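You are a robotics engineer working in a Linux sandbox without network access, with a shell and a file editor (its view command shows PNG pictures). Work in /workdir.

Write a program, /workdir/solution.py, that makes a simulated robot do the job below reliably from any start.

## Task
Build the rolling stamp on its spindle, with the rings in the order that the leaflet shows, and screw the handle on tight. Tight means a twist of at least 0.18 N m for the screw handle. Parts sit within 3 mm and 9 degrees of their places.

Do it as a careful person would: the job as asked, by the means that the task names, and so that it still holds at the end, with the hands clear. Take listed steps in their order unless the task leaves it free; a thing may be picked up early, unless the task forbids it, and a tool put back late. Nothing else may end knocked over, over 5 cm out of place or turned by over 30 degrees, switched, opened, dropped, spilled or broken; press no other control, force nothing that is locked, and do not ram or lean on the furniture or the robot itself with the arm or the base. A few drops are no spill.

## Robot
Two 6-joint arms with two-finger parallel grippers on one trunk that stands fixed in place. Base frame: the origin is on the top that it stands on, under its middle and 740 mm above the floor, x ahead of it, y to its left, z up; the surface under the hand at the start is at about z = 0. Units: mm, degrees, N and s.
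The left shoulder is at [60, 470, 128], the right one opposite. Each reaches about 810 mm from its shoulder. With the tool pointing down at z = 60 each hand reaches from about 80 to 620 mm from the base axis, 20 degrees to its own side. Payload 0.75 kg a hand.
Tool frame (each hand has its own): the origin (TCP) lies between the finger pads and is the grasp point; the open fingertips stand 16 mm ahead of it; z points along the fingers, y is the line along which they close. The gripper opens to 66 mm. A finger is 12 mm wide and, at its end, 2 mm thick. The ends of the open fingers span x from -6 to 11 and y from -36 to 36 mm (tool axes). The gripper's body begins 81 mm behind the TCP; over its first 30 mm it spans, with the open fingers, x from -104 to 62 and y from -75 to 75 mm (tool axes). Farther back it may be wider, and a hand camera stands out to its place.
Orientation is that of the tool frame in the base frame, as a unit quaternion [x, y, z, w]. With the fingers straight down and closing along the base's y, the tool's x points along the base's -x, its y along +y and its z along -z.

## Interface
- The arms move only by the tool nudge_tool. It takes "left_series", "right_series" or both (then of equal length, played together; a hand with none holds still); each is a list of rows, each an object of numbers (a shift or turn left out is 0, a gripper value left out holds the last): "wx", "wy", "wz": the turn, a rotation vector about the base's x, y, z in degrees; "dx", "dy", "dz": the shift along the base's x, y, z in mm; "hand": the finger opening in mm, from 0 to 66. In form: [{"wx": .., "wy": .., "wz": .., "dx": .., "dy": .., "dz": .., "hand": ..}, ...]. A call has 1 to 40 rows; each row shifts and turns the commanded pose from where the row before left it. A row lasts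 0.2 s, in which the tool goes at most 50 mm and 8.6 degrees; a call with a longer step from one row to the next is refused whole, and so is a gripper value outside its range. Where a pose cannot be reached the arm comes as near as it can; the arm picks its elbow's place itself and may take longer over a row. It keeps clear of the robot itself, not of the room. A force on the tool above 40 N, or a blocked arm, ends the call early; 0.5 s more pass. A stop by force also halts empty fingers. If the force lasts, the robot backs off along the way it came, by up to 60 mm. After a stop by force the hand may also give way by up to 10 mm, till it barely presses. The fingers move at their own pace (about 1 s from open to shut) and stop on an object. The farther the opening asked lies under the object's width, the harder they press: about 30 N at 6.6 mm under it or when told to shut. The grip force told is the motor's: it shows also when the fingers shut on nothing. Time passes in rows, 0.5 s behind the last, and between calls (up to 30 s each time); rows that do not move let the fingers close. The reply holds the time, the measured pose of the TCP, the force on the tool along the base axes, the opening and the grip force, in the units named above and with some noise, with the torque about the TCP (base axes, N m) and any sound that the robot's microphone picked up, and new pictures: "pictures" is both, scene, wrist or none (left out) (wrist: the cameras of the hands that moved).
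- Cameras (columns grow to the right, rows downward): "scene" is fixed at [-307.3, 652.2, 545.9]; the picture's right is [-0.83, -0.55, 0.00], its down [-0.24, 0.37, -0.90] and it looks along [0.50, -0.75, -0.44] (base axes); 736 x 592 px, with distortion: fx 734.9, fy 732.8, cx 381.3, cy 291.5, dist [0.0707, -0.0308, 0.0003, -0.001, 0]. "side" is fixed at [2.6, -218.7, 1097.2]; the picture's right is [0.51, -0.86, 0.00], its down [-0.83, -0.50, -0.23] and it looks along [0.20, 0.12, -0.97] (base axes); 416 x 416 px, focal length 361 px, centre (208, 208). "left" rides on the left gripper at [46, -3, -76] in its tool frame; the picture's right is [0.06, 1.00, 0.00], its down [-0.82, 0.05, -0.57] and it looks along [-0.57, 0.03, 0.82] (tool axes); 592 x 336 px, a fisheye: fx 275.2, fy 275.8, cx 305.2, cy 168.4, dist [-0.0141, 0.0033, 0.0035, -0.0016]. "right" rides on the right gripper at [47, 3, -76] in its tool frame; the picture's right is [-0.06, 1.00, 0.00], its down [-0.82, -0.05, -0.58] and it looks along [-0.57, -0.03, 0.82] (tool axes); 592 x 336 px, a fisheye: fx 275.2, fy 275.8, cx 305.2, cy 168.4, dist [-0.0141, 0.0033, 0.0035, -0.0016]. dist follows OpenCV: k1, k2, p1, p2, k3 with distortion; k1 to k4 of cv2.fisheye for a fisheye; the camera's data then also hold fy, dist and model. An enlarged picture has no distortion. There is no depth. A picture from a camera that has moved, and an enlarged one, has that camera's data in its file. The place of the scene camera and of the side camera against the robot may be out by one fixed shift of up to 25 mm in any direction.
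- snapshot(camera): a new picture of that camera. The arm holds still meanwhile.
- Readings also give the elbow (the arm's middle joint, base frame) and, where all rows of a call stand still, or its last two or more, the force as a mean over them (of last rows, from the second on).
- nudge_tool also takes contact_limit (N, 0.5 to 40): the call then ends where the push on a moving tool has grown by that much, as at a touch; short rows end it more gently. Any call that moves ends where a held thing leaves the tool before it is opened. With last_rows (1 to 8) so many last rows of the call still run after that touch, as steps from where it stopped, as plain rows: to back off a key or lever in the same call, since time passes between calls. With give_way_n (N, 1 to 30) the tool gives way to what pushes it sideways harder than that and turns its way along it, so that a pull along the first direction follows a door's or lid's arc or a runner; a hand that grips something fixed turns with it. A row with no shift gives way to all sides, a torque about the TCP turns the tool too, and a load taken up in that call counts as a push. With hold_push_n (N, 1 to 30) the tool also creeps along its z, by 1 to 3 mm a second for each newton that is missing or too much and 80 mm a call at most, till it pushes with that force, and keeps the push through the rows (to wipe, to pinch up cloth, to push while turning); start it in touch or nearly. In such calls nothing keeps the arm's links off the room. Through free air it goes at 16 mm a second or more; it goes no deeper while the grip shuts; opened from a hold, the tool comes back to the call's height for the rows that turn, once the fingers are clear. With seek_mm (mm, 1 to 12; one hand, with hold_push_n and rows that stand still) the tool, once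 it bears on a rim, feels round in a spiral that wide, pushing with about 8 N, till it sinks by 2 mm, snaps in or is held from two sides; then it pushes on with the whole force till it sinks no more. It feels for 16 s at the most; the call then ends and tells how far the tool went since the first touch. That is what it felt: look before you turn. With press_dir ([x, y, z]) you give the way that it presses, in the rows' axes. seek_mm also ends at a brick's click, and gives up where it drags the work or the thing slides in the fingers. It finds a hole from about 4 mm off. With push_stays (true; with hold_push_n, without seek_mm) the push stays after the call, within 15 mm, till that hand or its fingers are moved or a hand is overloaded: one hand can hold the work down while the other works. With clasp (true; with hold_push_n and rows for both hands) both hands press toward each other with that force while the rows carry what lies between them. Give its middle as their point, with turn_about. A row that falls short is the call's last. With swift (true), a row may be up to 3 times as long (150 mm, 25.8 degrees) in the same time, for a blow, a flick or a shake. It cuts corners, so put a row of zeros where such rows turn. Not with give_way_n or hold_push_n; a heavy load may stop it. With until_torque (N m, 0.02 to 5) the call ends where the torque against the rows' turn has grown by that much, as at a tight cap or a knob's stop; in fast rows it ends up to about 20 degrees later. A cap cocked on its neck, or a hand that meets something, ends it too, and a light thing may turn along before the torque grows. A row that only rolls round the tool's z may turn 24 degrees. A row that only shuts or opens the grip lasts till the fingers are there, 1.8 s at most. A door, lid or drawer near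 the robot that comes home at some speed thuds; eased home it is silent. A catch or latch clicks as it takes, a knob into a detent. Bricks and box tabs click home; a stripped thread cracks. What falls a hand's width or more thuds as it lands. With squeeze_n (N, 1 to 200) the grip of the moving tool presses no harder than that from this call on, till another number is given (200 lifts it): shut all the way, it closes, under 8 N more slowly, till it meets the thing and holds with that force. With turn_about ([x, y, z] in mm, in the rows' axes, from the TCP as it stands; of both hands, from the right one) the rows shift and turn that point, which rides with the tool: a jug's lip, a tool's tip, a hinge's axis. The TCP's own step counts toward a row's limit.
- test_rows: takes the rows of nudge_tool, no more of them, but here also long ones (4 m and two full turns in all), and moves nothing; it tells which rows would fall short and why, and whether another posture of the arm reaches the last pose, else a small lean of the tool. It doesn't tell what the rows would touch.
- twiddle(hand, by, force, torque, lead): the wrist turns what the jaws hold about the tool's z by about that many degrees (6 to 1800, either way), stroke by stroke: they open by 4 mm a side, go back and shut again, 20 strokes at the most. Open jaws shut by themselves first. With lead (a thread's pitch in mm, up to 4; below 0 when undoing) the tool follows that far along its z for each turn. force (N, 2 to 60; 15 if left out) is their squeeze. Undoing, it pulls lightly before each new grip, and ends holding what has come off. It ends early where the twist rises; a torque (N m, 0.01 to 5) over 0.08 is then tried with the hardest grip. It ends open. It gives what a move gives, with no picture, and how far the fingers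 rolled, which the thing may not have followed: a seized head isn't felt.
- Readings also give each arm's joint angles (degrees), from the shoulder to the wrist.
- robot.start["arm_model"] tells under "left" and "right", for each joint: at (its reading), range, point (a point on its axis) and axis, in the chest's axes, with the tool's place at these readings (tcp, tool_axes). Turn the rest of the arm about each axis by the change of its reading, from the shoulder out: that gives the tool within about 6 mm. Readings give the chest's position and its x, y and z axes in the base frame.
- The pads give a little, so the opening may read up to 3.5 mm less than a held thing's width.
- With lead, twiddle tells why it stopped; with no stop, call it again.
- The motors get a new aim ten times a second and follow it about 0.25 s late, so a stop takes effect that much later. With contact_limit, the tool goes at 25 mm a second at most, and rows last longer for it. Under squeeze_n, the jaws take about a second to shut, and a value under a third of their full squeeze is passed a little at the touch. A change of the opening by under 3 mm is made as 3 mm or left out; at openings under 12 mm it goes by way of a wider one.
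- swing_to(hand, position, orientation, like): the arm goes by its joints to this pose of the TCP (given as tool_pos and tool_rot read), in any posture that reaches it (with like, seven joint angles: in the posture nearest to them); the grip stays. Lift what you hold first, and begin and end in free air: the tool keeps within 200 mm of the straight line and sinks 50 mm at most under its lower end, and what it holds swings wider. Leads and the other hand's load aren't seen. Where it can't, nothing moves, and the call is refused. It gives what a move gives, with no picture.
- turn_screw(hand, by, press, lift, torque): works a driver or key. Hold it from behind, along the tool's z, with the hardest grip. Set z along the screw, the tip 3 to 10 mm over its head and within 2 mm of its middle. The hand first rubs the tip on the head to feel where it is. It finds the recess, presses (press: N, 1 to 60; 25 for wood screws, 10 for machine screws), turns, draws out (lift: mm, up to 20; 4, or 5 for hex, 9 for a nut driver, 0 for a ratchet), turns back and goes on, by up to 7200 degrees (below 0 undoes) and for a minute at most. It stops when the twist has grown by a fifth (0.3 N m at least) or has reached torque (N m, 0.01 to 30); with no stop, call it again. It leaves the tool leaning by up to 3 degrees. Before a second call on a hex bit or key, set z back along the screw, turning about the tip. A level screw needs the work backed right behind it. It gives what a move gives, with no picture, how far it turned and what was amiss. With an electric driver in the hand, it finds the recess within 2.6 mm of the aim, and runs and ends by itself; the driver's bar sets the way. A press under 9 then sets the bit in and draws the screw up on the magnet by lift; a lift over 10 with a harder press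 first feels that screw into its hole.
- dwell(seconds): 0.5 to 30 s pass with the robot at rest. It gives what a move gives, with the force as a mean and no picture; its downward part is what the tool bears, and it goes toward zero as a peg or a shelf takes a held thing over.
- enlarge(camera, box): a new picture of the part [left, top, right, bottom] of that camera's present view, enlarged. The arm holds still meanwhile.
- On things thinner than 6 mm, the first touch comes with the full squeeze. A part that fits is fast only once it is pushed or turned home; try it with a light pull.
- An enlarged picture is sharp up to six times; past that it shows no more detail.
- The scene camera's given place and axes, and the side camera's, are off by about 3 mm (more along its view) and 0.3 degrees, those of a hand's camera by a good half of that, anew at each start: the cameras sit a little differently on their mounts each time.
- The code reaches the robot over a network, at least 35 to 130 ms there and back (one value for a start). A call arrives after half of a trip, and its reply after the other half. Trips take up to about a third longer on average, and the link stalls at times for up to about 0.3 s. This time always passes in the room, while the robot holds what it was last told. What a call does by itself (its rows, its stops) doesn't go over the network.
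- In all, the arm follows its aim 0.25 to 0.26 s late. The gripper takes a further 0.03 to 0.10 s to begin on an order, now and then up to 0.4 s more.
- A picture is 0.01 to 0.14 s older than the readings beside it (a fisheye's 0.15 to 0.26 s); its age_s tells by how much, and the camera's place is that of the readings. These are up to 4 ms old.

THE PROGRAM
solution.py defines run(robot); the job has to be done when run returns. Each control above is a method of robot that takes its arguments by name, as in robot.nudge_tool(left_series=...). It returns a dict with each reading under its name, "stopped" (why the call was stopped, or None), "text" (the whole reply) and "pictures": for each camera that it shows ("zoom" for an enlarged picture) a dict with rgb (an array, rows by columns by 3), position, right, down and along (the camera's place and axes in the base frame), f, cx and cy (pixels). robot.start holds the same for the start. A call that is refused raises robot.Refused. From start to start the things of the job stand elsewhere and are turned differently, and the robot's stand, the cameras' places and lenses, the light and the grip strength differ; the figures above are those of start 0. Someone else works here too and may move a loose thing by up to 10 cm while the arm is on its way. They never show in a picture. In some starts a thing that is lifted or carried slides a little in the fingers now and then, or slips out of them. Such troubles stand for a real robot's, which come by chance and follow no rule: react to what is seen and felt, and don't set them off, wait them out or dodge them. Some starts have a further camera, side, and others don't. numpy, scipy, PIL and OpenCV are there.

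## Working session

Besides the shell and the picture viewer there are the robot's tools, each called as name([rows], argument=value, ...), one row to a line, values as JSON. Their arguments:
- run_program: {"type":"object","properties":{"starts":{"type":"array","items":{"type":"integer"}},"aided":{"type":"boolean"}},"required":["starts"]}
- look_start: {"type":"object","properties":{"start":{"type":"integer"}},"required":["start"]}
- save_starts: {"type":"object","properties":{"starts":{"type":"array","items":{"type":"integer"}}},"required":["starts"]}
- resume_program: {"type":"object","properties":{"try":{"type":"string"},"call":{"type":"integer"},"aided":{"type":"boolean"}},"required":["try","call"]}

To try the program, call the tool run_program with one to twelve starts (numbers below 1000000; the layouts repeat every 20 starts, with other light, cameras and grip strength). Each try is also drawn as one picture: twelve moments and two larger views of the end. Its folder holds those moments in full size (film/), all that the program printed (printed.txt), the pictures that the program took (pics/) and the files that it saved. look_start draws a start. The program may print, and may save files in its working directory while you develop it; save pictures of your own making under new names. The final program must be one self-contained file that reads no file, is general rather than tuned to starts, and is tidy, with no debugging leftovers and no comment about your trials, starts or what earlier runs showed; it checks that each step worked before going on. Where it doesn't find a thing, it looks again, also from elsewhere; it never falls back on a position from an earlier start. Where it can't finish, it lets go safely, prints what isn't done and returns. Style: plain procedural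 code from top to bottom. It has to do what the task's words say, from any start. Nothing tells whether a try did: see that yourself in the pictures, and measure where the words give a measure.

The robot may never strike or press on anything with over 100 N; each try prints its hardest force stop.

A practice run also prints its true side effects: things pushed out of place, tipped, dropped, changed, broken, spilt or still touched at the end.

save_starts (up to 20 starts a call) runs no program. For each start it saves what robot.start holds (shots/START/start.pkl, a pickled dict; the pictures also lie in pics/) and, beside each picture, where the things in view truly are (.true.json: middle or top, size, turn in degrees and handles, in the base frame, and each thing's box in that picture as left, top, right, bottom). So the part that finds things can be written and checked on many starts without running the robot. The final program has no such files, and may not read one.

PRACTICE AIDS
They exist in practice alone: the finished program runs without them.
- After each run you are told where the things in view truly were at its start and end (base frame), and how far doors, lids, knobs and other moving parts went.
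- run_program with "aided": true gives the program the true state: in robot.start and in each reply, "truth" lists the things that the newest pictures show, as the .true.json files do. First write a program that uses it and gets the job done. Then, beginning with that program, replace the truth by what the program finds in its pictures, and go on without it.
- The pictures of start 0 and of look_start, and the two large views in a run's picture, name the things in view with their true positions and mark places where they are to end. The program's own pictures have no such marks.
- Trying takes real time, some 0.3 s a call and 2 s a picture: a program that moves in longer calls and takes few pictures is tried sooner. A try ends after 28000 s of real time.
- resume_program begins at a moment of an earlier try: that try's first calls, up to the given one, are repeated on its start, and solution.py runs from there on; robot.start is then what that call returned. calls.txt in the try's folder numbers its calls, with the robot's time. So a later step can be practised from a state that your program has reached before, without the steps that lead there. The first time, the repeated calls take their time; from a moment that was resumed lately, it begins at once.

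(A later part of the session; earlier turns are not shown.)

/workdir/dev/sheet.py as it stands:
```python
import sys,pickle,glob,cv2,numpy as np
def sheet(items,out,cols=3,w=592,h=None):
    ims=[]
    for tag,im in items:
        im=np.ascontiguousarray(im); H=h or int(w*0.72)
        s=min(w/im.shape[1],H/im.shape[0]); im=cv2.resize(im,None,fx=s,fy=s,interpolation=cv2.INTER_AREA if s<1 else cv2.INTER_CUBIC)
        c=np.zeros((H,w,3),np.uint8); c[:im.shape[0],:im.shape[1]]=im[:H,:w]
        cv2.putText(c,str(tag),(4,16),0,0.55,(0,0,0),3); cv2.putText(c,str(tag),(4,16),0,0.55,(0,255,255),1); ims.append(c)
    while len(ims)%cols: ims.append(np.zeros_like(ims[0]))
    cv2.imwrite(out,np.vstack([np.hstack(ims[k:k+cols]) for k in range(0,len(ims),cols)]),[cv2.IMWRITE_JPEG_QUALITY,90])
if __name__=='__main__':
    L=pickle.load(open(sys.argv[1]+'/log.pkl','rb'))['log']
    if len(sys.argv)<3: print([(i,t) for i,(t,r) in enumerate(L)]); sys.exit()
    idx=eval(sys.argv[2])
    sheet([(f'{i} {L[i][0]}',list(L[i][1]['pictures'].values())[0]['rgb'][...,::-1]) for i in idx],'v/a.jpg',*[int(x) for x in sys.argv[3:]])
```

```bash
cd /workdir && tail -n +17 dev/r2.py; echo ------; tail -n +17 dev/r3.py; echo -----; cat runs/017_start42/log.txt | cut -c1-230; echo ----; cat runs/018_start42/log.txt | cut -c1-200; cat layouts.txt | head -60
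```

```text
        rows=[dict(zip(('wx','wy','wz','dx','dy','dz'),np.r_[z*by/n,z*lead*by/360/n].tolist()))]*n
        return call(bot,'nudge_tool',**{arm['hand']+'_series':rows},**kw)
    show('start')
    z0=tool_now(bot,arm)[2,3]
    for k in range(3):
        r=call(bot,'nudge_tool',left_series=[{'dx':0.0}]*3,hold_push_n=8,seek_mm=6)
        note([l for l in r['text'].split('\n') if not l.startswith(('left_','right_','chest','clock'))]); show('seek')
        if tool_now(bot,arm)[2,3]<z0-4: break
    else: return
    roll(120); show('rolled')
------
        rows=[dict(zip(('wx','wy','wz','dx','dy','dz'),np.r_[z*by/n,z*lead*by/360/n].tolist()))]*n
        return call(bot,'nudge_tool',**{arm['hand']+'_series':rows},**kw)
    def extra(r): note([l for l in r['text'].split('\n') if not l.startswith(('left_','right_','chest','clock'))])
    show('start')
    fingers(bot,arm,50); show('open'); arm['held']=None
    T=pose(tool_axes(bearing(stud-arm['shoulder']),0),stud+UP*23)
    q=joints_for(arm,T)-arm['offset']; C=inverse(arm['base'])@forward(arm,q+[0,-0.9,-0.3,0,-0.1,0])
    r=call(bot,'swing_to',hand='left',position=C[:3,3].tolist(),orientation=Rotation.from_matrix(C[:3,:3]).as_quat().tolist(),like=reading(bot,arm,'joint angles')); extra(r); show('swung'); note(C[:3,3],reading(bot,arm,'tool_pos'),joints_now(bot,arm)-joints_for(arm,T))
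    z=C[:3,2]
    def roll(by,lead=0.0,**kw):
        n=int(np.ceil(abs(by)/20))
        rows=[dict(zip(('wx','wy','wz','dx','dy','dz'),np.r_[z*by/n,z*lead*by/360/n].tolist()))]*n
        return call(bot,'nudge_tool',**{arm['hand']+'_series':rows},**kw)
    roll(-120); show('back',False)
    for k in range(12):
        if not 20<fingers(bot,arm,0)<31: break
        show('shut',False)
        r=roll(240,1.0,until_torque=0.3); show('rolled')
        if r['stopped']: extra(r); break
        fingers(bot,arm,50); show('open',False)
        roll(-240); show('back',False)
    fingers(bot,arm,50); show('open')
-----
   1    0.0 start [ 1.65 -8.03 24.31] [ 7.1 -9.6 19.7] [-0.22 -0.26 -0.04] 24.7 -0.6  [([226.0, 14.0, 242.0], 141.0, 2)]
   3  202.5 open [-3.58 -8.92 17.74] [-0.3 -0.4  3.5] [-0.22 -0.14  0.02] 49.9 -1.2  [([225.0, 20.0, 242.0], 140.0, 0)]
   4  203.4 []
   5  203.4 swung [-1.59 -0.73 22.18] [-6.5 14.4 -8.3] [-0.31 -0.08  0.03] 49.9 -0.2  [([225.0, 20.0, 242.0], 140.0, 0)]
   5  203.4 [221.23  20.08 249.71] [219.9, 18.6, 239.8] [-0.29 -0.05  0.23  0.19 -0.22 -0.42]
   6  205.3 back [-0.41  0.19 22.28] [-4.3  9.5 -7. ] [-0.05 -0.07  0.02] 49.9 -119.1  
   7  206.5 shut [-0.61 -0.13 24.14] [-6.2 16.3 -4.5] [-0.4  -0.16  0.05] 25.2 -119.8  
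   9  209.5 rolled [-0.51 -0.43 23.56] [ 1.7 -7.2  7.7] [0.56 0.21 0.01] 25.2 119.4  [([224.0, 20.0, 242.0], -99.0, 0)]
  10  210.8 open [ 0.69 -0.21 22.98] [-0.3  2.4 -0.2] [ 0.15  0.12 -0.02] 50.2 120.0  
  11  213.8 back [ 0.41 -0.58 19.88] [-1.9  3.8 -2.8] [-0.31 -0.08 -0.01] 50.2 -119.2  
  12  215.0 shut [ 0.01 -0.69 19.98] [-0.6 -0.8  0.3] [ 0.09 -0.07  0.01] 25.2 -119.6  
  14  217.9 rolled [-0.29 -0.59 19.67] [ 1.6 -5.8  5.6] [0.3  0.22 0.05] 25.2 119.6  [([224.0, 19.0, 240.0], 21.0, 0)]
  15  219.4 open [ 0.12 -0.57 18.88] [ 1.2 -3.9  3.5] [ 0.14  0.16 -0.06] 50.2 120.0  
  16  222.4 back [ 0.11 -0.38 19.17] [-3.5 10.  -5.9] [-0.13 -0.12  0.02] 50.2 -119.2  
  17  223.6 shut [ 0.41 -0.58 19.18] [ 4.4 -9.3  8.7] [ 0.38 -0.05  0.01] 25.2 -119.8  
  19  226.6 rolled [-0.87 -1.28 18.66] [ 1.3 -6.7  6.9] [0.32 0.15 0.04] 25.2 119.5  [([224.0, 19.0, 240.0], 141.0, 0)]
  20  227.9 open [-0.37 -1.46 17.36] [  3.7 -10.6   5.8] [0.29 0.18 0.02] 50.2 120.1  
  21  230.8 back [ 0.32 -0.55 16.67] [ 2.5 -4.9  2.2] [-0.1  -0.03 -0.01] 50.2 -119.2  
  22  232.0 shut [-0.17 -0.65 16.66] [  4.3 -10.5   7.7] [ 0.16  0.15 -0.04] 25.2 -119.8  
  24  235.0 rolled [-0.17 -0.04 16.17] [-3.4  8.3 -1.2] [-0.09  0.07  0.05] 25.2 119.4  [([225.0, 20.0, 239.0], -98.0, 0)]
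  25  236.3 open [ 0.32 -0.04 16.38] [-1.9  6.7 -5.4] [-0.04  0.04 -0.02] 50.4 119.9  
  26  239.3 back [-0.08 -0.04 16.57] [-1.4  6.  -4.3] [-0.06 -0.11  0.04] 50.4 -119.0  
  27  240.5 shut [ 0.13 -0.05 16.59] [-1.   3.4  0.5] [ 0.04  0.11 -0.04] 25.2 -119.8  
  29  243.5 rolled [-0.57 -0.54 15.66] [  4.7 -13.9  12.9] [0.27 0.22 0.04] 25.2 119.8  [([225.0, 19.0, 238.0], 21.0, 0)]
  30  244.8 open [ 0.03 -0.43 14.97] [  4.  -11.3   6.4] [ 0.26  0.2  -0.02] 50.2 120.1  
  31  247.8 back [-0.17 -0.33 14.98] [ 2.5 -3.6  2.6] [ 0.06  0.07 -0.01] 50.2 -119.3  
  32  249.0 shut [ 0.04 -0.23 14.9 ] [ 0.9 -4.1  1.8] [ 0.13 -0.11  0.04] 25.2 -119.9  
  34  252.0 rolled [ 0.04 -0.82 14.27] [ 2.  -5.8  5.8] [0.17 0.12 0.03] 25.2 119.4  [([225.0, 19.0, 238.0], 141.0, 0)]
  35  253.2 open [ 0.54 -1.01 13.87] [ 3.4 -9.8  6.2] [ 0.29  0.19 -0.04] 50.2 120.0  
  36  256.2 back [ 0.34 -0.92 13.97] [-0.5  2.1 -0.2] [-0.08 -0.01 -0.01] 50.2 -118.9  
  37  257.4 shut [ 0.14 -1.02 13.97] [ 2.6 -5.7  3.9] [ 0.22  0.28 -0.03] 25.2 -119.7  
  39  260.4 rolled [-0.45 -0.71 13.45] [ 0.3 -0.5 -0.1] [0.04 0.15 0.02] 25.2 119.4  [([224.0, 19.0, 237.0], -99.0, 0)]
  40  261.5 open [ 0.05 -0.61 13.48] [ 0.6 -4.1  2.9] [ 0.2   0.13 -0.01] 50.4 120.1  
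  41  264.5 back [-0.45 -0.6  11.77] [-1.1  1.  -0.7] [-0.03  0.02 -0.02] 50.4 -118.9  
  42  265.7 shut [ 0.25 -0.09 11.99] [-0.2  3.1  0.4] [-0.11 -0.17  0.  ] 25.2 -119.7  
  44  268.6 rolled [-0.54 -0.48 11.15] [ 3.1 -8.2  7.4] [0.29 0.2  0.01] 25.2 119.3  [([225.0, 20.0, 236.0], 21.0, 0)]
  45  269.9 open [-0.03 -0.37 10.67] [ 4.1 -9.4  6.1] [0.27 0.16 0.04] 50.2 120.0  
  46  272.9 back [-0.44 -0.1  12.37] [-3.5  7.4 -5. ] [-0.05 -0.09  0.  ] 50.2 -119.1  
  47  274.3 shut [-0.76  0.07 14.97] [-4.5 11.6 -0.8] [-0.31  0.11  0.03] 25.2 -119.7  
  49  277.2 rolled [ 0.34 -0.21 14.25] [ 0.3 -5.2  6.7] [0.1  0.06 0.27] 25.2 118.9  [([225.0, 20.0, 236.0], 142.0, 0)]
  50  278.5 open [ 1.63  0.21 13.86] [-1.3  1.7  0.2] [-0.04 -0.07  0.03] 50.4 120.3  
  51  281.5 back [ 0.94  0.52 12.66] [ 1.5 -4.   2.8] [ 0.09  0.03 -0.02] 50.4 -118.8  
  52  282.7 shut [ 0.64  0.52 12.56] [-1.1  3.7 -0.1] [-0.27 -0.25  0.06] 25.4 -119.8  
  54  283.7 rolled [-2.93 -1.61 12.36] [-3.6  3.1 -1.6] [ 0.04 -0.1  -0.13] 24.5 -108.9 stopped in row 3 (left hand): the torque grew by the amount asked; the commanded pose is n [([229.0, 25.0, 236.0], 140.0, 2)]
  54  283.7 ["left joints allow a turn about the tool's z of: [280.0, -60.0]", 'stopped in row 3 (left hand): the torque grew by the amount asked; the commanded pose is now the measured one']
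  56  285.0 open [-0.74 -0.89 12.41] [-1.4  3.2 -2.2] [-0.3  -0.05  0.  ] 50.2 -109.8  [([225.0, 20.0, 236.0], 140.0, 0)]
----
   1    0.0 start [-0.76  0.17 14.97] [-3.7 11.  -2. ] [-0.32  0.08  0.02] 25.2 -119.7  [([225.0, 20.0, 237.0], 21.0, 0)]
   3  276.8 180 [-0.65  0.09 14.25] [ 1.7 -7.7  9.3] [0.57 0.28 0.02] 25.2 59.6  [([224.0, 20.0, 236.0], -159.0, 0)]
   5  278.2 10 [-0.45 -0.01 14.15] [ 0.6 -2.7  4.5] [0.31 0.22 0.07] 25.2 70.0  [([225.0, 20.0, 236.0], -169.0, 0)]
   7  279.7 10 [-0.45 -0.01 14.16] [ 1.1 -1.8  5.3] [0.34 0.18 0.02] 25.2 79.9  [([225.0, 20.0, 236.0], -179.0, 0)]
   9  281.2 10 [-0.35 -0.01 14.06] [ 0.7 -2.9  5.4] [0.42 0.21 0.06] 25.2 90.1  [([225.0, 20.0, 236.0], 171.0, 0)]
  11  282.7 10 [-0.15 -0.01 14.06] [ 3.5 -9.1 10.3] [0.42 0.15 0.07] 25.2 99.6  [([225.0, 20.0, 236.0], 161.0, 0)]
  13  284.2 3 [-0.05 -0.01 14.25] [-3.5 10.6 -0.2] [-0.31  0.11  0.14] 25.2 102.4  [([225.0, 20.0, 236.0], 159.0, 0)]
  15  285.7 3 [ 0.05 -0.01 14.26] [-7.6 16.7 -7.1] [-0.53 -0.24  0.21] 25.2 105.6  [([225.0, 20.0, 236.0], 155.0, 0)]
  17  287.2 3 [ 0.14 -0.21 14.26] [ 0.5 -3.8  4.7] [0.29 0.22 0.16] 25.2 108.3  [([225.0, 20.0, 236.0], 153.0, 0)]
  19  288.6 3 [ 0.15 -0.21 14.27] [-0.1 -2.9  5.1] [0.29 0.26 0.22] 25.2 110.9  [([225.0, 20.0, 236.0], 150.0, 0)]
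  21  290.1 3 [ 0.14 -0.21 14.26] [ 0.  -2.8  5. ] [0.25 0.25 0.2 ] 25.2 114.3  [([225.0, 20.0, 236.0], 147.0, 0)]
  23  291.6 3 [ 0.24 -0.1  14.14] [-4.1  8.1  0.1] [-0.43 -0.22  0.32] 25.2 117.3  [([225.0, 20.0, 236.0], 144.0, 0)]
  25  293.1 3 [ 0.24 -0.2  14.14] [ 0.6 -4.   4.4] [0.3  0.2  0.27] 25.2 119.8  [([225.0, 20.0, 236.0], 141.0, 0)]
  27  294.6 3 [ 0.24 -0.21 14.15] [ 0.1 -2.5  4.3] [0.25 0.15 0.29] 25.2 123.1  [([225.0, 20.0, 236.0], 138.0, 0)]
  29  296.1 3 [ 0.34 -0.3  14.14] [  4.  -12.4  12.6] [0.39 0.21 0.46] 25.2 125.2  [([225.0, 20.0, 236.0], 136.0, 0)]
  31  297.6 3 [ 0.84  0.3  14.18] [-6.8 15.7 -5.7] [-0.34 -0.05  0.61] 25.7 128.2  [([225.0, 20.0, 236.0], 136.0, 0)]
  33  299.1 3 [ 1.53  0.   14.17] [ 1.2 -6.1  7. ] [ 0.41 -0.01  0.55] 25.9 131.1  [([225.0, 20.0, 236.0], 136.0, 0)]
  35  300.5 3 [ 1.93 -0.39 14.25] [-0.2 -0.9  2.9] [-0.12 -0.1   0.51] 26.4 134.3  [([225.0, 20.0, 236.0], 136.0, 0)]
  37  302.0 3 [ 2.42  0.02 14.34] [-5.  10.9 -2.5] [-0.25 -0.24  0.53] 26.6 137.6  [([225.0, 21.0, 236.0], 136.0, 0)]
  39  303.5 3 [ 2.82 -0.09 14.37] [ 0.4 -1.4  1.7] [ 0.18 -0.14  0.48] 26.9 140.5  [([224.0, 21.0, 236.0], 136.0, 0)]
  41  305.0 3 [ 3.22 -0.09 14.47] [0.2 1.5 0. ] [ 0.07 -0.04  0.47] 27.1 143.7  [([224.0, 22.0, 236.0], 137.0, 1)]
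  43  306.5 3 [ 3.12 -0.09 14.57] [-1.2  6.8  0.3] [-0.02 -0.09  0.24] 26.2 147.6  [([223.0, 24.0, 236.0], 139.0, 1)]
  45  308.0 3 [ 2.92 -0.28 14.55] [ 3.2 -6.   4.9] [0.24 0.01 0.09] 25.2 151.2  [([222.0, 25.0, 236.0], 140.0, 2)]
  47  309.4 3 [ 2.42 -0.59 14.54] [ 1.6 -1.9  1.7] [0.1  0.03 0.05] 24.7 154.2  [([222.0, 26.0, 236.0], 140.0, 2)]
  49  310.9 3 [ 2.24 -1.69 14.51] [  6.8 -17.4  15.9] [0.23 0.34 0.05] 24.0 156.9  [([221.0, 26.0, 236.0], 140.0, 2)]
  51  312.4 3 [ 2.04 -1.69 14.5 ] [ 2.5 -7.   5.6] [0.04 0.01 0.16] 23.5 159.8  [([221.0, 26.0, 236.0], 140.0, 2)]
  53  313.9 3 [ 2.24 -1.7  14.72] [ 1.4 -5.7  0.4] [ 0.14 -0.03  0.32] 23.0 162.3  [([221.0, 27.0, 236.0], 140.0, 2)]
  55  315.4 3 [ 2.34 -1.79 14.71] [ 2.  -6.6  0.5] [0.36 0.03 0.44] 22.8 164.6  [([222.0, 28.0, 236.0], 140.0, 2)]
  57  316.6 open [ 1.63 -0.59 14.43] [ 0.4 -1.7  0.7] [-0.32 -0.18  0.05] 49.9 166.2  [([225.0, 20.0, 236.0], 140.0, 0)]
--- 0 ['scene', 'right', 'left', 'side'] [288.7, 205.9, 286.8] [300.2, -469.9, 326.4] [0.0, 0.1, 127.9] [-307.3  652.2  545.9] [60.0, 470.0, 0.0]
    blue stamp ring [155.0, 160.0, 16.0] [50.0, 51.0, 14.0] -73.0 0 [9.0, 23.0]
    green stamp ring [235.0, 160.0, 16.0] [50.0, 51.0, 14.0] -39.0 0 [9.0, 23.0]
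    orange stamp ring [155.0, 255.0, 16.0] [50.0, 51.0, 14.0] -22.0 0 [9.0, 23.0]
    purple stamp ring [359.0, 209.0, 16.0] [50.0, 51.0, 14.0] -67.0 0 [9.0, 23.0]
    red stamp ring [235.0, 255.0, 16.0] [50.0, 51.0, 14.0] -90.0 0 [9.0, 23.0]
    rolling stamp leaflet [546.0, 8.0, 133.0] [420.0, 193.0, 265.0] -90.0 0 [0.0, 265.0]
    rolling stamp work board [265.0, 20.0, 25.0] [660.0, 320.0, 49.0] -90.0 0 [0.0, 49.0]
    screw handle [350.0, -283.0, 27.0] [44.0, 41.0, 66.0] -75.0 95 [3.0, 51.0]
    stamp spindle [225.0, 20.0, 114.0] [44.0, 44.0, 202.0] -90.0 0 [13.0, 215.0]
    white spacer [-19.0, -99.0, 4.0] [36.0, 34.0, 8.0] 100.0 0 [0.0, 8.0]
    white spacer [141.0, -234.0, 13.0] [36.0, 34.0, 8.0] -42.0 0 [9.0, 17.0]
    white spacer [155.0, -120.0, 13.0] [36.0, 34.0, 8.0] 90.0 0 [9.0, 17.0]
    white spacer [235.0, -120.0, 13.0] [36.0, 34.0, 8.0] 90.0 0 [9.0, 17.0]
    white spacer [358.0, 71.0, 13.0] [36.0, 34.0, 8.0] -32.0 0 [9.0, 17.0]
    yellow stamp ring [345.0, 339.0, 16.0] [50.0, 51.0, 14.0] -9.0 0 [9.0, 23.0]
--- 1 ['scene', 'right', 'left', 'side'] [283.7, 63.5, 284.1] [286.0, -209.2, 286.4] [-0.1, 0.0, 128.2] [-87.1  -3.1 624.7] [60.0, 470.0, 0.0]
    blue stamp ring [155.0, 110.0, 16.0] [50.0, 51.0, 14.0] -73.0 0 [9.0, 23.0]
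    green stamp ring [235.0, 110.0, 16.0] [50.0, 51.0, 14.0] -39.0 0 [9.0, 23.0]
    orange stamp ring [153.0, 261.0, 16.0] [50.0, 51.0, 14.0] -105.0 0 [9.0, 23.0]
    purple stamp ring [379.0, -127.0, 16.0] [50.0, 51.0, 14.0] 122.0 0 [9.0, 23.0]
    red stamp ring [235.0, 205.0, 16.0] [50.0, 51.0, 14.0] -90.0 0 [9.0, 23.0]
    rolling stamp leaflet [540.0, -30.0, 133.0] [420.0, 193.0, 265.0] -90.0 0 [0.0, 265.0]
    rolling stamp work board [265.0, -30.0, 25.0] [660.0, 320.0, 49.0] -90.0 0 [0.0, 49.0]
    screw handle [252.0, -370.0, 23.0] [44.0, 41.0, 66.0] -57.0 104 [-6.0, 51.0]
    stamp spindle [225.0, -30.0, 114.0] [44.0, 44.0, 202.0] -90.0 0 [13.0, 215.0]
    white spacer [48.0, -143.0, 4.0] [36.0, 34.0, 8.0] -133.0 0 [0.0, 8.0]
    white spacer [141.0, -266.0, 13.0] [36.0, 34.0, 8.0] 67.0 0 [9.0, 17.0]
    white spacer [155.0, -170.0, 13.0] [36.0, 34.0, 8.0] 90.0 0 [9.0, 17.0]
    white spacer [235.0, -265.0, 13.0] [36.0, 34.0, 8.0] 90.0 0 [9.0, 17.0]
    white spacer [389.0, -206.0, 13.0] [36.0, 34.0, 8.0] 45.0 0 [9.0, 17.0]
    yellow stamp ring [357.0, 259.0, 16.0] [50.0, 51.0, 14.0] 19.0 0 [9.0, 23.0]
--- 2 ['scene', 'right', 'left', 'side'] [305.1, 181.1, 316.4] [278.9, -80.5, 284.9] [-0.2, 0.1, 127.9] [-285.5  636.3  556.2] [60.0, 470.0, 0.0]
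    blue stamp ring [155.0, 160.0, 16.0] [50.0, 51.0, 14.0] -73.0 0 [9.0, 23.0]
    green stamp ring [235.0, 160.0, 16.0] [50.0, 51.0, 14.0] -39.0 0 [9.0, 23.0]
    orange stamp ring [155.0, 255.0, 16.0] [50.0, 51.0, 14.0] -22.0 0 [9.0, 23.0]
    purple stamp ring [358.0, 149.0, 16.0] [50.0, 51.0, 14.0] -125.0 0 [9.0, 23.0]
    red stamp ring [235.0, 255.0, 16.0] [50.0, 51.0, 14.0] -90.0 0 [9.0, 23.0]
    rolling stamp leaflet [540.0, 20.0, 133.0] [420.0, 193.0, 265.0] -90.0 0 [0.0, 265.0]
    rolling stamp work board [265.0, 20.0, 25.0] [660.0, 320.0, 49.0] -90.0 0 [0.0, 49.0]
    screw handle [377.0, -257.0, 27.0] [44.0, 41.0, 66.0] 35.0 95 [3.0, 51.0]
    stamp spindle [225.0, 20.0, 114.0] [44.0, 44.0, 202.0] -90.0 0 [13.0, 215.0]
    white spacer [-44.0, -166.0, 4.0] [36.0, 34.0, 8.0] -103.0 0 [0.0, 8.0]
    white spacer [155.0, -120.0, 13.0] [36.0, 34.0, 8.0] 90.0 0 [9.0, 17.0]
    white spacer [235.0, -120.0, 13.0] [36.0, 34.0, 8.0] 90.0 0 [9.0, 17.0]
    white spacer [257.0, -246.0, 13.0] [36.0, 34.0, 8.0] -93.0 0 [9.0, 17.0]
    white spacer [391.0, -19.0, 13.0] [36.0, 34.0, 8.0] 168.0 0 [9.0, 17.0]
    yellow stamp ring [356.0, 296.0, 16.0] [50.0, 51.0, 14.0] 140.0 0 [9.0, 23.0]
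--- 3 ['scene', 'right', 'left', 'side'] [302.4, 183.8, 286.5] [285.7, -51.5, 285.1] [0.0, -0.0, 128.1] [319.  818.9 486.6] [60.0, 470.0, 0.0]
    blue stamp ring [155.0, 160.0, 16.0] [50.0, 51.0, 14.0] -73.0 0 [9.0, 23.0]
    green stamp ring [235.0, 160.0, 16.0] [50.0, 51.0, 14.0] -39.0 0 [9.0, 23.0]
    orange stamp ring [142.0, 314.0, 16.0] [50.0, 51.0, 14.0] 115.0 0 [9.0, 23.0]
    purple stamp ring [342.0, 163.0, 16.0] [50.0, 51.0, 14.0] -91.0 0 [9.0, 23.0]
    red stamp ring [235.0, 255.0, 16.0] [50.0, 51.0, 14.0] -90.0 0 [9.0, 23.0]
    rolling stamp leaflet [547.0, 3.0, 133.0] [420.0, 193.0, 265.0] -91.0 0 [0.0, 265.0]
    rolling stamp work board [265.0, 20.0, 25.0] [660.0, 320.0, 49.0] -90.0 0 [0.0, 49.0]
    screw handle [367.0, -245.0, 27.0] [44.0, 41.0, 66.0] -3.0 95 [3.0, 51.0]
    stamp spindle [225.0, 20.0, 114.0] [44.0, 44.0, 202.0] -90.0 0 [13.0, 215.0]
    white spacer [98.0, -227.0, 10.0] [36.0, 34.0, 8.0] 28.0 22 [-2.0, 23.0]
    white spacer [155.0, -215.0, 13.0] [36.0, 34.0, 8.0] 90.0 0 [9.0, 17.0]
```

```bash
cd /workdir && cat runs/013_start42/log.txt | cut -c1-200 | head -120; cat runs/014_start42/log.txt | cut -c1-260
```

```text
  23   42.4 fingers 1.0 [ 1.67 -0.39 -0.74]
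  44   79.4 fingers 1.0 [-2.1  -1.97  1.18]
  44   79.4 adjust 11 108 median 0.17 out 0 [-0.01  0.09  0.43  1.82  0.54 -1.24  0.25  0.62 -0.41 -0.1  -0.1  -0.01 -0.09 -0.87  0.71  0.12 -0.28 -0.  ] [-0.09 -0.04 -0.53  1.59 -0.47  1.08 -0.1   0.
  44   79.4 stand [225.94  22.95   0.16] 0.7942913385826772
  44   79.4 handle spot [ 375. -247.   24.] 1.0
  46   98.7 leaflet 259.0 [9.9 9.9 9.9 9.6 8.7] [ 0.3 -0.3  0.3 -0.3  0.3 -0.3]
  49  105.6 leaflet 257.4 [10.2  9.6  9.6  9.6  9. ] [ 0.3  0.3 -0.3 -0.3  0.3 -0.3]
  49  105.6 ['red', 'blue', 'yellow', 'green', 'orange', 'purple']
  49  105.6 plan red left 4 [233.83 257.77  16.06] [ -69.08    8.44  127.05   27.91   64.17 -138.27]
  54  113.3 close red 0.99 [-0.96  1.29  0.1 ] 16.16295680545685 0.09644827569572453
  58  117.3    settled 2 [ 0.28 -0.33 -0.59]
  60  119.6    settled 1 [-0.82  0.56  0.51]
  61  121.1 shut red 49.2 [ 0.19 -0.58 -0.11]
  64  128.4 held 0.98 [-0.79  0.84 -0.15] [-0.21 -0.23  0.29]
  64  128.4 tip 0.86 [ 0.59 -0.71 -0.04] [ 0.17 -0.03  0.31]
  67  131.7    settled 2 [ 0.61  0.2  -0.7 ]
  69  134.0    settled 1 [-0.5  -0.16  1.49]
  70  139.9 down red 116.3 of 128.7 (136.0) [-1.21  3.06] [0.2, -5.2, 6.8] 49.2
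  73  143.7 seated red 0.88 [ 0.5  -0.49  0.6 ] 0.10148786760885603 [  5.78   0.74 124.14]
  73  143.7 plan spacer left 3 [ 157.16 -117.74   13.04] [-78.6   36.1   80.18 -10.48  34.59  18.42]
  77  149.4 close spacer 0.98 [-0.03 -0.25 -0.14] 12.90250344663049 0.23921929066927877
  81  153.5    settled 2 [ 0.28 -0.88  0.95]
  85  157.6    settled 3 [ 0.45 -0.45 -0.02]
  86  158.8 shut spacer 32.9 [-0.54 -0.91  0.37]
  89  164.6 held 0.89 [ 0.31  0.86 -0.01] [-0.08 -0.45  0.02]
  89  164.6 tip 0.76 [ 0.34  0.38 -0.07] [-0.04 -0.08  0.07]
  99  173.7    settled 9 [ 0.38 -0.27  0.99]
 101  176.2    settled 1 [-0.04  0.2   1.8 ]
 102  181.8 down spacer 111.5 of 120.5 (122.0) [-1.76  1.41] [1.4, -3.4, 5.6] 32.9
 105  185.8 seated spacer 0.77 [ 0.41 -0.74  0.07] 0.11277063839642888 [ 37.01   0.22 133.51]
 105  185.8 plan blue right 3 [154.71 162.29  15.91] [82.78 44.79 64.4  -6.48 41.41 11.38]
 110  195.8 close blue 0.99 [-0.88  0.67  0.73] 16.631705121251187 0.02801381085107206
 112  198.0    settled 0 [-0.22  0.76  1.57]
 116  201.9    settled 3 [-0.08 -0.18 -0.74]
 117  203.6 shut blue 49.0 [0.4 0.3 0.4]
 120  209.4 held 0.98 [ 0.49  0.21 -0.2 ] [-0.07  0.1   0.34]
 120  209.4 tip 0.78 [-0.34  0.67 -0.04] [-0.04 -0.02  0.42]
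 123  213.0    settled 2 [ 0.03  0.45 -0.84]
 124  214.6    settled 0 [-0.32 -0.14  0.21]
 125  220.0 down blue 105.6 of 112.5 (114.0) [ 0.34 -2.58] [1.0, 3.8, 5.1] 49.0
 128  223.0 seated blue 0.85 [-0.7   0.76  0.6 ] 0.06391350442553409 [218.27   0.63  96.6 ]
 128  223.0 plan spacer right 3 [ 237.2  -117.04   13.13] [  53.98   31.69   88.12   17.96   84.53 -146.54]
 132  230.4 close spacer 1.00 [-1.05 -0.55 -0.3 ] 12.834183576422655 0.22267354081053378
 137  235.3    settled 3 [-1.03 -0.51 -0.56]
 141  239.7    settled 3 [-0.24  0.05  0.35]
 142  240.9 shut spacer 33.4 [0.2 0.2 0. ]
 145  247.9 held 0.93 [-1.46  0.14  1.32] [ 1.12 -0.97 -0.62]
 145  247.9 tip 0.87 [-0.37  1.03  0.14] [-0.29  0.07 -0.08]
 148  251.3    settled 2 [ 0.6   0.03 -1.48]
 150  253.5    settled 1 [-0.16 -0.74 -0.41]
 151  258.4 down spacer 92.1 of 98.5 (100.0) [ 1.47 -2.22] [0.0, 4.6, 4.7] 33.4
 154  261.6 seated spacer 0.85 [-1.62  1.48 -0.12] 0.0736872936977064 [ 48.31   0.14 136.87]
 154  261.6 plan yellow left 4 [354.2  299.94  16.19] [-14.73  18.26 111.95 -27.79  68.76 134.85]
 159  271.4 close yellow 1.00 [-0.36 -0.71 -0.1 ] 16.09819068112528 0.08595827642478084
 161  273.6    settled 0 [1.   0.06 1.1 ]
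 166  278.3    settled 4 [ 1.23  0.3  -0.52]
 167  280.0 shut yellow 49.2 [-0.89  0.01  0.01]
 170  286.2 held 0.98 [ 0.16  0.81 -0.52] [-0.12 -0.14 -0.35]
 170  286.2 tip 0.85 [0.34 0.31 0.05] [ 0.18 -0.01  0.  ]
 173  289.5    settled 2 [ 0.73 -0.2  -1.15]
 175  291.6    settled 1 [-0.86  0.17  0.93]
 176  295.9 down yellow 82.2 of 90.5 (92.0) [-2.4   2.24] [0.8, -2.5, 4.6] 49.2
 179  299.5 seated yellow 0.88 [ 0.98 -0.18  0.48] 0.09942986011757478 [ 42.58   0.85 147.5 ]
 179  299.5 plan spacer right 3 [ -41.22 -165.59    3.82] [  95.84   20.51  110.52   20.63   73.07 -146.83]
 184  312.3 close spacer 0.98 [-0.32 -0.72  0.41] 4.234539384693618 0.2055442067544836
 186  314.8    settled 0 [-0.68 -0.86  1.39]
 189  318.0    settled 2 [ 0.74 -0.33  0.15]
 190  319.2 shut spacer 34.3 [-0.11 -0.21 -0.31]
 193  328.7 held 0.89 [-0.53  0.22  0.61] [ 1.1  -0.83 -0.61]
 193  328.7 tip 0.79 [-0.44  0.8   0.19] [-0.28  0.05 -0.09]
 202  337.0    settled 8 [ 0.07 -0.45 -0.59]
 205  340.4    settled 2 [-0.28 -0.9   0.12]
 206  344.0 down spacer 73.9 of 76.5 (78.0) [ 0.65 -1.86] [0.1, 3.4, 4.8] 33.1
 209  347.2 seated spacer 0.85 [-1.31  1.76 -0.42] 0.2299038718139128 [ 48.06   0.14 151.5 ]
 209  347.2 plan green left 4 [234.77 162.84  16.21] [-49.09  24.57 101.03 -20.06  78.61 146.7 ]
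 214  358.4 close green 0.96 [-1.3  -0.28 -0.14] 16.07130008845957 0.06509853164367055
 216  360.6    settled 0 [-0.36 -0.18  2.3 ]
 217  362.2    settled 0 [-0.64 -0.04  0.16]
 218  363.9 shut green 48.7 [-0.1 -0.2 -0.6]
 221  371.3 held 0.96 [-0.33  0.63  2.93] [-0.51 -0.28 -0.13]
 221  371.3 tip 0.84 [ 0.55  0.04 -0.1 ] [ 0.05  0.05 -0.34]
 229  378.5    settled 7 [ 0.08 -0.65  1.64]
 233  382.4    unsettled [-0.26  1.24  3.4 ]
 234  386.0 down green 69.0 of 68.5 (70.0) [-1.32  1.61] [0.1, -0.8, 5.3] 48.7
 237  389.6 seated green 0.78 [0.46 0.74 0.29] 0.19984342822618142 [112.17   0.54  99.75]
 237  389.6 plan spacer left 3 [392.23 -14.7   12.89] [-56.11  34.57  83.23   2.89  32.35  -5.72]
 241  394.6 close spacer 0.99 [ 0.31  0.26 -0.05] 12.839186489521623 0.14935497895726438
 245  398.6    settled 2 [-0.24  0.64 -2.4 ]
 256  408.5    unsettled [-0.99  0.41 -1.46]
 257  409.7 shut spacer 32.9 [-1.18 -0.07  0.09]
 260  415.7 held 0.88 [-2.6   1.04  1.26] [-0.62 -0.79  0.35]
 260  415.7 tip 0.85 [ 0.51 -0.03  0.04] [0.21 0.   0.04]
 263  419.3    settled 2 [-0.05  0.24 -0.65]
 267  423.5    unsettled [0.26 0.08 4.16]
 268  426.5 down spacer 52.3 of 54.5 (56.0) [-1.52  1.76] [0.2, -0.8, 4.9] 32.9
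 271  430.1 seated spacer 0.85 [ 1.   -0.3  -0.62] 0.18802057837334224 [ 40.4   0.2 164.4]
 271  430.1 plan orange left 3 [153.98 257.2   15.94] [-47.07   5.02 132.22 -23.85  66.31 147.23]
 275  435.9 close orange 1.00 [-1.06 -0.39  0.28] 16.21945520251433 0.014257649299697297
 278  439.1    settled 1 [-0.41 -0.98 -1.1 ]
 280  441.3    settled 1 [-0.46  0.27  0.71]
 281  443.0 shut orange 49.2 [-0.01  0.1  -0.29]
 284  449.8 held 0.99 [-0.57  1.36 -0.34] [-0.12 -0.07 -0.03]
 284  449.8 tip 0.80 [ 0.94 -0.08  0.05] [ 0.2  -0.03  0.21]
 287  453.0    settled 2 [ 0.09 -0.41 -1.63]
 289  455.1    settled 1 [-0.31 -0.07  1.69]
 290  457.9 down orange 39.8 of 46.5 (48.0) [-0.76  2.63] [-1.1, -1.2, 4.6] 49.2
 293  461.7 seated orange 0.88 [ 0.84 -0.01  0.15] 0.06423605506379154 [ 22.77   0.83 165.83]
 293  461.7 plan spacer right 3 [ 260.28 -242.7    13.21] [ 63.49  15.08 116.69 -24.07  70.76 143.66]
 298  470.1 close spacer 0.99 [ 0.34 -0.39 -0.41] 12.7943802111014 0.12350808776722023
 300  472.5    settled 0 [-0.35 -0.73  0.45]
 302  474.8    settled 1 [ 0.42 -0.61 -0.75]
 303  475.9 shut spacer 34.3 [-0.52  0.38 -0.11]
 306  483.6 held 0.96 [-1.02  0.28  1.04] [ 0.5  -0.23 -0.28]
 306  483.6 tip 0.87 [-0.44  0.9  -0.06] [-0.12 -0.03 -0.12]
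 314  490.7    settled 7 [-0.1  -0.33 -0.29]
 318  494.6    settled 3 [ 0.06 -0.5   0.81]
 319  496.4 down spacer 30.2 of 32.5 (34.0) [-1.62 -0.88] [0.3, 2.5, 5.1] 34.3
 322  499.4 seated spacer 0.93 [-1.2   0.75 -0.99] 0.20896282317765869 [ 47.07   0.14 139.31]
 322  499.4 plan purple left 3 [357.82 152.95  16.  ] [ -56.79   36.6    79.48   21.69   85.33 -137.65]
 327  508.0 close purple 0.98 [-1.29  0.61  0.57] 16.56418619253443 0.07345860640002365
   0    0.0 --- 0 ['scene', 'rig
  23   42.5 fingers 1.0 [ 1.91 -0.44 -0.93]
  44   79.7 fingers 1.0 [-2.01 -2.07  1.22]
  44   79.7 adjust 11 108 median 0.24 out 0 [ 0.01  0.17  0.3   1.77  0.64 -1.3   0.26  0.42 -0.36 -0.1  -0.03 -0.01 -0.12 -1.25  0.36  0.1  -0.31  0.  ] [-0.13 -0.25 -0.5   1.64 -0.37  1.12  0.2   0.16 -0.01 -0.01 -0.    0.01  0.12  1.25 -1.14  0.15  0.42 -0.
  44   79.7 stand [225.6   22.43   0.13] 0.7687439143135346
  44   79.7 handle spot [ 378. -253.   24.] 1.0
  46   97.8 leaflet 254.66667 [ 9.6 10.2  9.6  9.6  9. ] [-0.2 -0.2  0.4 -0.2  0.4 -0.2]
  46   97.8 leaflet aside (np.float64(-2.200000000000017), 218.0)
  49  104.6 leaflet 255.06667 [10.2  9.6 10.2  9.6  9. ] [ 0.2  0.2  0.2 -0.4  0.2 -0.4]
  49  104.6 leaflet aside (np.float64(3.9999999999999716), 218.0)
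  49  104.6 ['red', 'blue', 'yellow', 'green', 'orange', 'purple']
  52  108.6 handle 0.66 2.77 [ 378.65 -252.36   26.72] -55.0 95.9
  52  108.6 handle plan 18.84063514414148 right [   9.33   32.95  101.56   50.1    83.28 -139.9 ] [335.6   52.43  42.  ] [0. 0. 1.] [ 53.6   35.54  79.22  38.84  43.41 111.  ]
  55  114.5 handle close 0.73 [ 0.47 -0.56  0.3 ] [-0.98  0.35  0.14]
  58  117.7    settled 2 [0.32 0.7  0.03]
  60  120.0    settled 1 [-0.32  0.51  0.73]
  61  121.4 shut handle 24.7 [-0.47 -0.01 -1.43]
  64  131.3 held handle ['0.39', '0.70', '0.19', '0.30', '0.70', '0.20', '0.15', '0.65', '0.20', '0.80', '0.26', '0.53'] [-2.54  1.45 -1.33] [ 0.    0.36 -0.43] [-7.15  1.45  7.29] [ 0.6  -0.01 -0.8 ]
  67  136.3    settled 0 [ 0.61 -0.77  0.56]
  73  148.3 handle 0.44 1.91 [334.34  49.85  41.82] -114.0 1.2
  77  155.1 handle 0.81 2.87 [336.2   50.43  41.68] 136.0 0.1
  80  160.1 handle close 0.81 [-0.81  1.    0.5 ] [ 0.15  0.35 -0.21]
  81  161.7    settled 0 [-0.04  1.39 -1.1 ]
  84  164.7    settled 2 [ 0.15 -0.16 -0.36]
  85  166.1 shut handle 25.2 [ 1.38 -1.71  1.06]
  88  171.7 held handle ['0.39', '0.27', '0.35', '0.58', '0.30', '0.43', '0.50', '0.26', '0.54', '0.33', '0.28', '0.32'] [1.64 0.34 6.64] [-0.01  0.81 -0.74] [ 1.84  0.34 -0.73] [-0.01  0.   -1.  ]
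  89  171.7 tip 0.89 [ 1.74 -2.02  0.03] [ 0.3   0.06 -0.17]
 100  182.5    settled 10 [0.02 0.17 1.2 ]
 100  182.5 above [0.02 0.17 1.2 ] [-4.4, 8.8, -9.3] [-0.31, -0.07, -0.02] 24.7 [-69.33  27.99  45.39  -0.35 106.64   0.12] None
 101  182.5 [([227.0, 18.0, 253.0], 140.0, 1)]
 102  183.7 STOP stopped in row 2 (left hand): the force on the tool changed by as much as was asked; the commanded pose now lies on the row's line, as far along as the tool got
 102  183.7 down 4 [ 0.45 -0.28 -3.7 ] [5.1, -13.4, 7.7] [0.31, 0.21, -0.03] 24.7 [-69.29  28.    46.34  -0.38 105.93   0.18] stopped in row 2 (left hand): the force on the tool changed by as much as was asked; the commanded pose now lies on the row's line, as
 103  183.7 [([227.0, 18.0, 248.0], 140.0, 2)]
 104  232.6 clock: 232.6
left_tool_pos: [224.7, 18.9, 274.7]
left_tool_rot: [0.844, -0.537, 0.002, 0.02]
left_wrist_force: [-4.1, 10.0, -9.0]
left_wrist_torque: [-0.34, -0.07, -0.05]
left_opening: 66.0
left_grip_force: 0.1
left_joint angles: [69.2, 28.8, 0.0, 39.4, 1.8, 110.3, -175.1]
left_elbow: [129.9, 286.0, 361.9]
right_tool_pos: [350.2, -415.1, 300.3]
right_tool_rot: [-0.11, 0.994, -0.016, 0.004]
right_w
 104  232.6 tw [ 0.62  3.42 21.87] [-4.1, 10.0, -9.0] [-0.34, -0.07, -0.05] 66.0 [-69.23  28.89  39.69  -0.04 110.96 173.75] the force on the tool changed by as much as was asked; the commanded pose is now the measured one
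 105  232.6 [([225.0, 20.0, 242.0], -10.0, 0)]
 106  262.3 clock: 262.3
left_tool_pos: [223.2, 17.6, 273.3]
left_tool_rot: [0.842, -0.539, 0.003, 0.02]
left_wrist_force: [4.8, -10.2, 7.8]
left_wrist_torque: [0.34, 0.12, -0.07]
left_opening: 28.3
left_grip_force: 12.9
left_joint angles: [69.5, 28.6, 0.0, 39.9, 1.7, 109.8, -175.2]
left_elbow: [128.9, 285.8, 363.0]
right_tool_pos: [350.1, -415.1, 300.4]
right_tool_rot: [-0.11, 0.994, -0.016, 0.004]
right_wri
 106  262.3 tw [-0.84  2.12 20.45] [4.8, -10.2, 7.8] [0.34, 0.12, -0.07] 28.3 [-69.48  28.82  40.09   0.03 110.53 173.85] the arm has no room for the strokes
 107  262.3 [([225.0, 20.0, 242.0], -12.0, 0)]
 108  288.7 clock: 288.7
left_tool_pos: [219.7, 16.2, 270.5]
left_tool_rot: [0.84, -0.542, 0.002, 0.019]
left_wrist_force: [-0.2, 4.6, 0.2]
left_wrist_torque: [-0.03, 0.11, 0.0]
left_opening: 28.3
left_grip_force: 12.7
left_joint angles: [69.9, 28.5, 0.0, 40.6, 1.7, 109.3, -175.1]
left_elbow: [127.1, 285.9, 362.9]
right_tool_pos: [350.0, -415.2, 300.5]
right_tool_rot: [-0.11, 0.994, -0.015, 0.004]
right_wrist
 108  288.7 tw [-4.28  0.72 17.64] [-0.2, 4.6, 0.2] [-0.03, 0.11, 0.0] 28.3 [-69.94  28.68  40.91   0.07 110.02 173.84] the arm has no room for the strokes
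 109  288.7 [([222.0, 19.0, 242.0], -12.0, 1)]
 110  335.2 clock: 335.2
left_tool_pos: [220.6, 17.5, 303.0]
left_tool_rot: [0.98, 0.199, -0.014, 0.016]
left_wrist_force: [-5.1, 12.7, -7.6]
left_wrist_torque: [-0.26, -0.11, -0.02]
left_opening: 65.5
left_grip_force: 0.0
left_joint angles: [69.7, 36.8, 0.0, 18.8, 2.2, 122.8, -86.1]
left_elbow: [139.1, 257.1, 332.9]
right_tool_pos: [350.0, -415.2, 300.6]
right_tool_rot: [-0.11, 0.994, -0.015, 0.004]
right_wr
 110  335.2 tw [-4.02  1.33 50.29] [-5.1, 12.7, -7.6] [-0.26, -0.11, -0.02] 65.5 [-69.68  37.07  18.78  -0.46 123.67  84.83] the force on the tool changed by as much as was asked; the commanded pose is now the measured one
 111  335.2 [([225.0, 20.0, 242.0], -11.0, 0)]
```

```bash
cd /workdir && cat dev/fits.py dev/base.py; ls runs/014_start42/pics | tr '\n' ' '; python3 dev/fits.py 014_start42 "[64,73,77,80,88,89]" 3 480 400
```

```text
exec(open('/workdir/dev/base.py').read())
def fits_of(run):
    R=load(run); key='state' if 'state' in R['keep'] else 'arms'
    arms=R['keep'][key][0][1]
    if key=='state': arms=pickle.loads(arms)[0]
    for a in arms: a.setdefault('free',None)
    return R,arms
if __name__=='__main__':
    R,arms=fits_of(sys.argv[1]); sel=eval(sys.argv[2]); items=[]
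    P=pictures_of(R,arms,lambda i:i+1 in sel)
    for p in P:
        F=[(s,T,'') for i,(s,T) in R['keep']['fit'] if i==p['i']+1]
        p['rgb']=255*(p['rgb']/255)**0.7
        items.append((str(p['i']+1),draw(p,F,1.3)))
    sheet(items,'v/a.jpg',*map(int,sys.argv[3:6]))
import glob,pickle,json,os,sys
for _f in sorted(glob.glob('/workdir/src/[0-8]*.py')): exec(compile(open(_f).read(),_f,'exec'))
np.set_printoptions(precision=2,suppress=True,linewidth=220)
def note(*a): print(*a)
def keep(*a): pass
def truth_of(k):
    out={}
    for f in glob.glob(f'/workdir/shots/{k%20}/pics/*.true.json'):
        for t in json.load(open(f))['things']: out[(t['name'],tuple(t['centre']))]=t
    return list(out.values())
def start_of(k): return pickle.load(open(f'/workdir/shots/{k%20}/start.pkl','rb'))
def load(run):
    R=pickle.load(open(run+'/rec.pkl','rb')); fs=[f for f in sorted(glob.glob(run+'/pics/*.png'),key=lambda f:int(os.path.basename(f).split('_')[0])) if not os.path.basename(f).startswith('000_')]
    it=iter(fs)
    for name,kw,r in R['rec']:
        for c in r['pictures']: r['pictures'][c]['file']=next(it)
    return R
class One:
    def __init__(s,r): s.r=r
    def snapshot(s,**k):
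        return {'pictures':{c:{**p,'rgb':cv2.imread(p['file'])[...,::-1]} for c,p in s.r['pictures'].items()}}
    enlarge=snapshot
def pictures_of(R,arms,only=None):
    """all recorded pictures as photo() would give them"""
    out=[]; last=R['start']
    for i,(name,kw,r) in enumerate(R['rec']):
        if 'clock' in r: last=r
        elif r['pictures'] and kw['camera'] in HANDS and (only is None or only(i)):
            p=photo({'robot':One(r),'reply':last},arms[HANDS.index(kw['camera'])],kw.get('box')); p['i']=i; p['reply']=last; p['truth']=r.get('truth'); out.append(p)
    return out
def draw(p,items,scale=2,crop=None):
    im=cv2.resize(p['rgb'].astype(np.uint8)[...,::-1],None,fx=scale,fy=scale,interpolation=cv2.INTER_CUBIC); C=camera(p); allp=[]
    for shape,T,txt in items:
        P,D=outline(shape,carry(inverse(T),C[:3,3]))
        if not len(P): continue
        uv=(pixels(p,carry(T,P))+0.5)*scale-0.5; allp.append(uv)
        for u in uv:
            if abs(u).max()<5000: cv2.circle(im,(int(u[0]*16),int(u[1]*16)),14,(255,255,0),-1,cv2.LINE_AA,4)
        if txt: cv2.putText(im,txt,(int(uv[:,0].min()),int(uv[:,1].max())+12),0,0.45,(255,0,255),1,cv2.LINE_AA)
    if crop and allp:
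        a=np.concatenate(allp); lo=np.maximum(a.min(0)-crop,0).astype(int); hi=(a.max(0)+crop).astype(int); c=im[lo[1]:hi[1],lo[0]:hi[0]]
        if c.size: im=c
    return im
sys.path.insert(0,'/workdir/dev')
from sheet import sheet
000_left.json 000_left.png 000_right.json 000_right.png 000_scene.json 000_scene.png 000_side.json 000_side.png 005_left.json 005_left.png 008_left.json 008_left.png 010_left.json 010_left.png 013_left.json 013_left.png 015_left.json 015_left.png 018_left.json 018_left.png 020_left.json 020_left.png 023_left.json 023_left.png 025_left.json 025_left.png 028_left.json 028_left.png 032_right.json 032_right.png 034_right.json 034_right.png 037_right.json 037_right.png 039_right.json 039_right.png 041_right.json 041_right.png 044_right.json 044_right.png 047_right.json 047_right.png 049_right.json 049_right.png 052_right.json 052_right.png 054_right.json 054_right.png 059_zoom.json 059_zoom.png 063_zoom.json 063_zoom.png 065_right.json 065_right.png 066_zoom.json 066_zoom.png 070_zoom.json 070_zoom.png 081_right.json 081_right.png 091_left.json 091_left.png 092_zoom.json 092_zoom.png 095_left.json 095_left.png 096_zoom.json 096_zoom.png 100_zoom.json 100_zoom.png 109_left.json 109_left.png 110_zoom.json 110_zoom.png 123_scene.json 123_scene.png 125_scene.json 125_scene.png 128_scene.json 128_scene.png 131_scene.json 131_scene.png 134_scene.json 134_scene.png 137_scene.json 137_scene.png Traceback (most recent call last):
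  File "/workdir/dev/fits.py", line 9, in <module>
    R,arms=fits_of(sys.argv[1]); sel=eval(sys.argv[2]); items=[]
           ~~~~~~~^^^^^^^^^^^^^
  File "/workdir/dev/fits.py", line 3, in fits_of
    R=load(run); key='state' if 'state' in R['keep'] else 'arms'
  File "<string>", line 13, in load
FileNotFoundError: [Errno 2] No such file or directory: '014_start42/rec.pkl'
```

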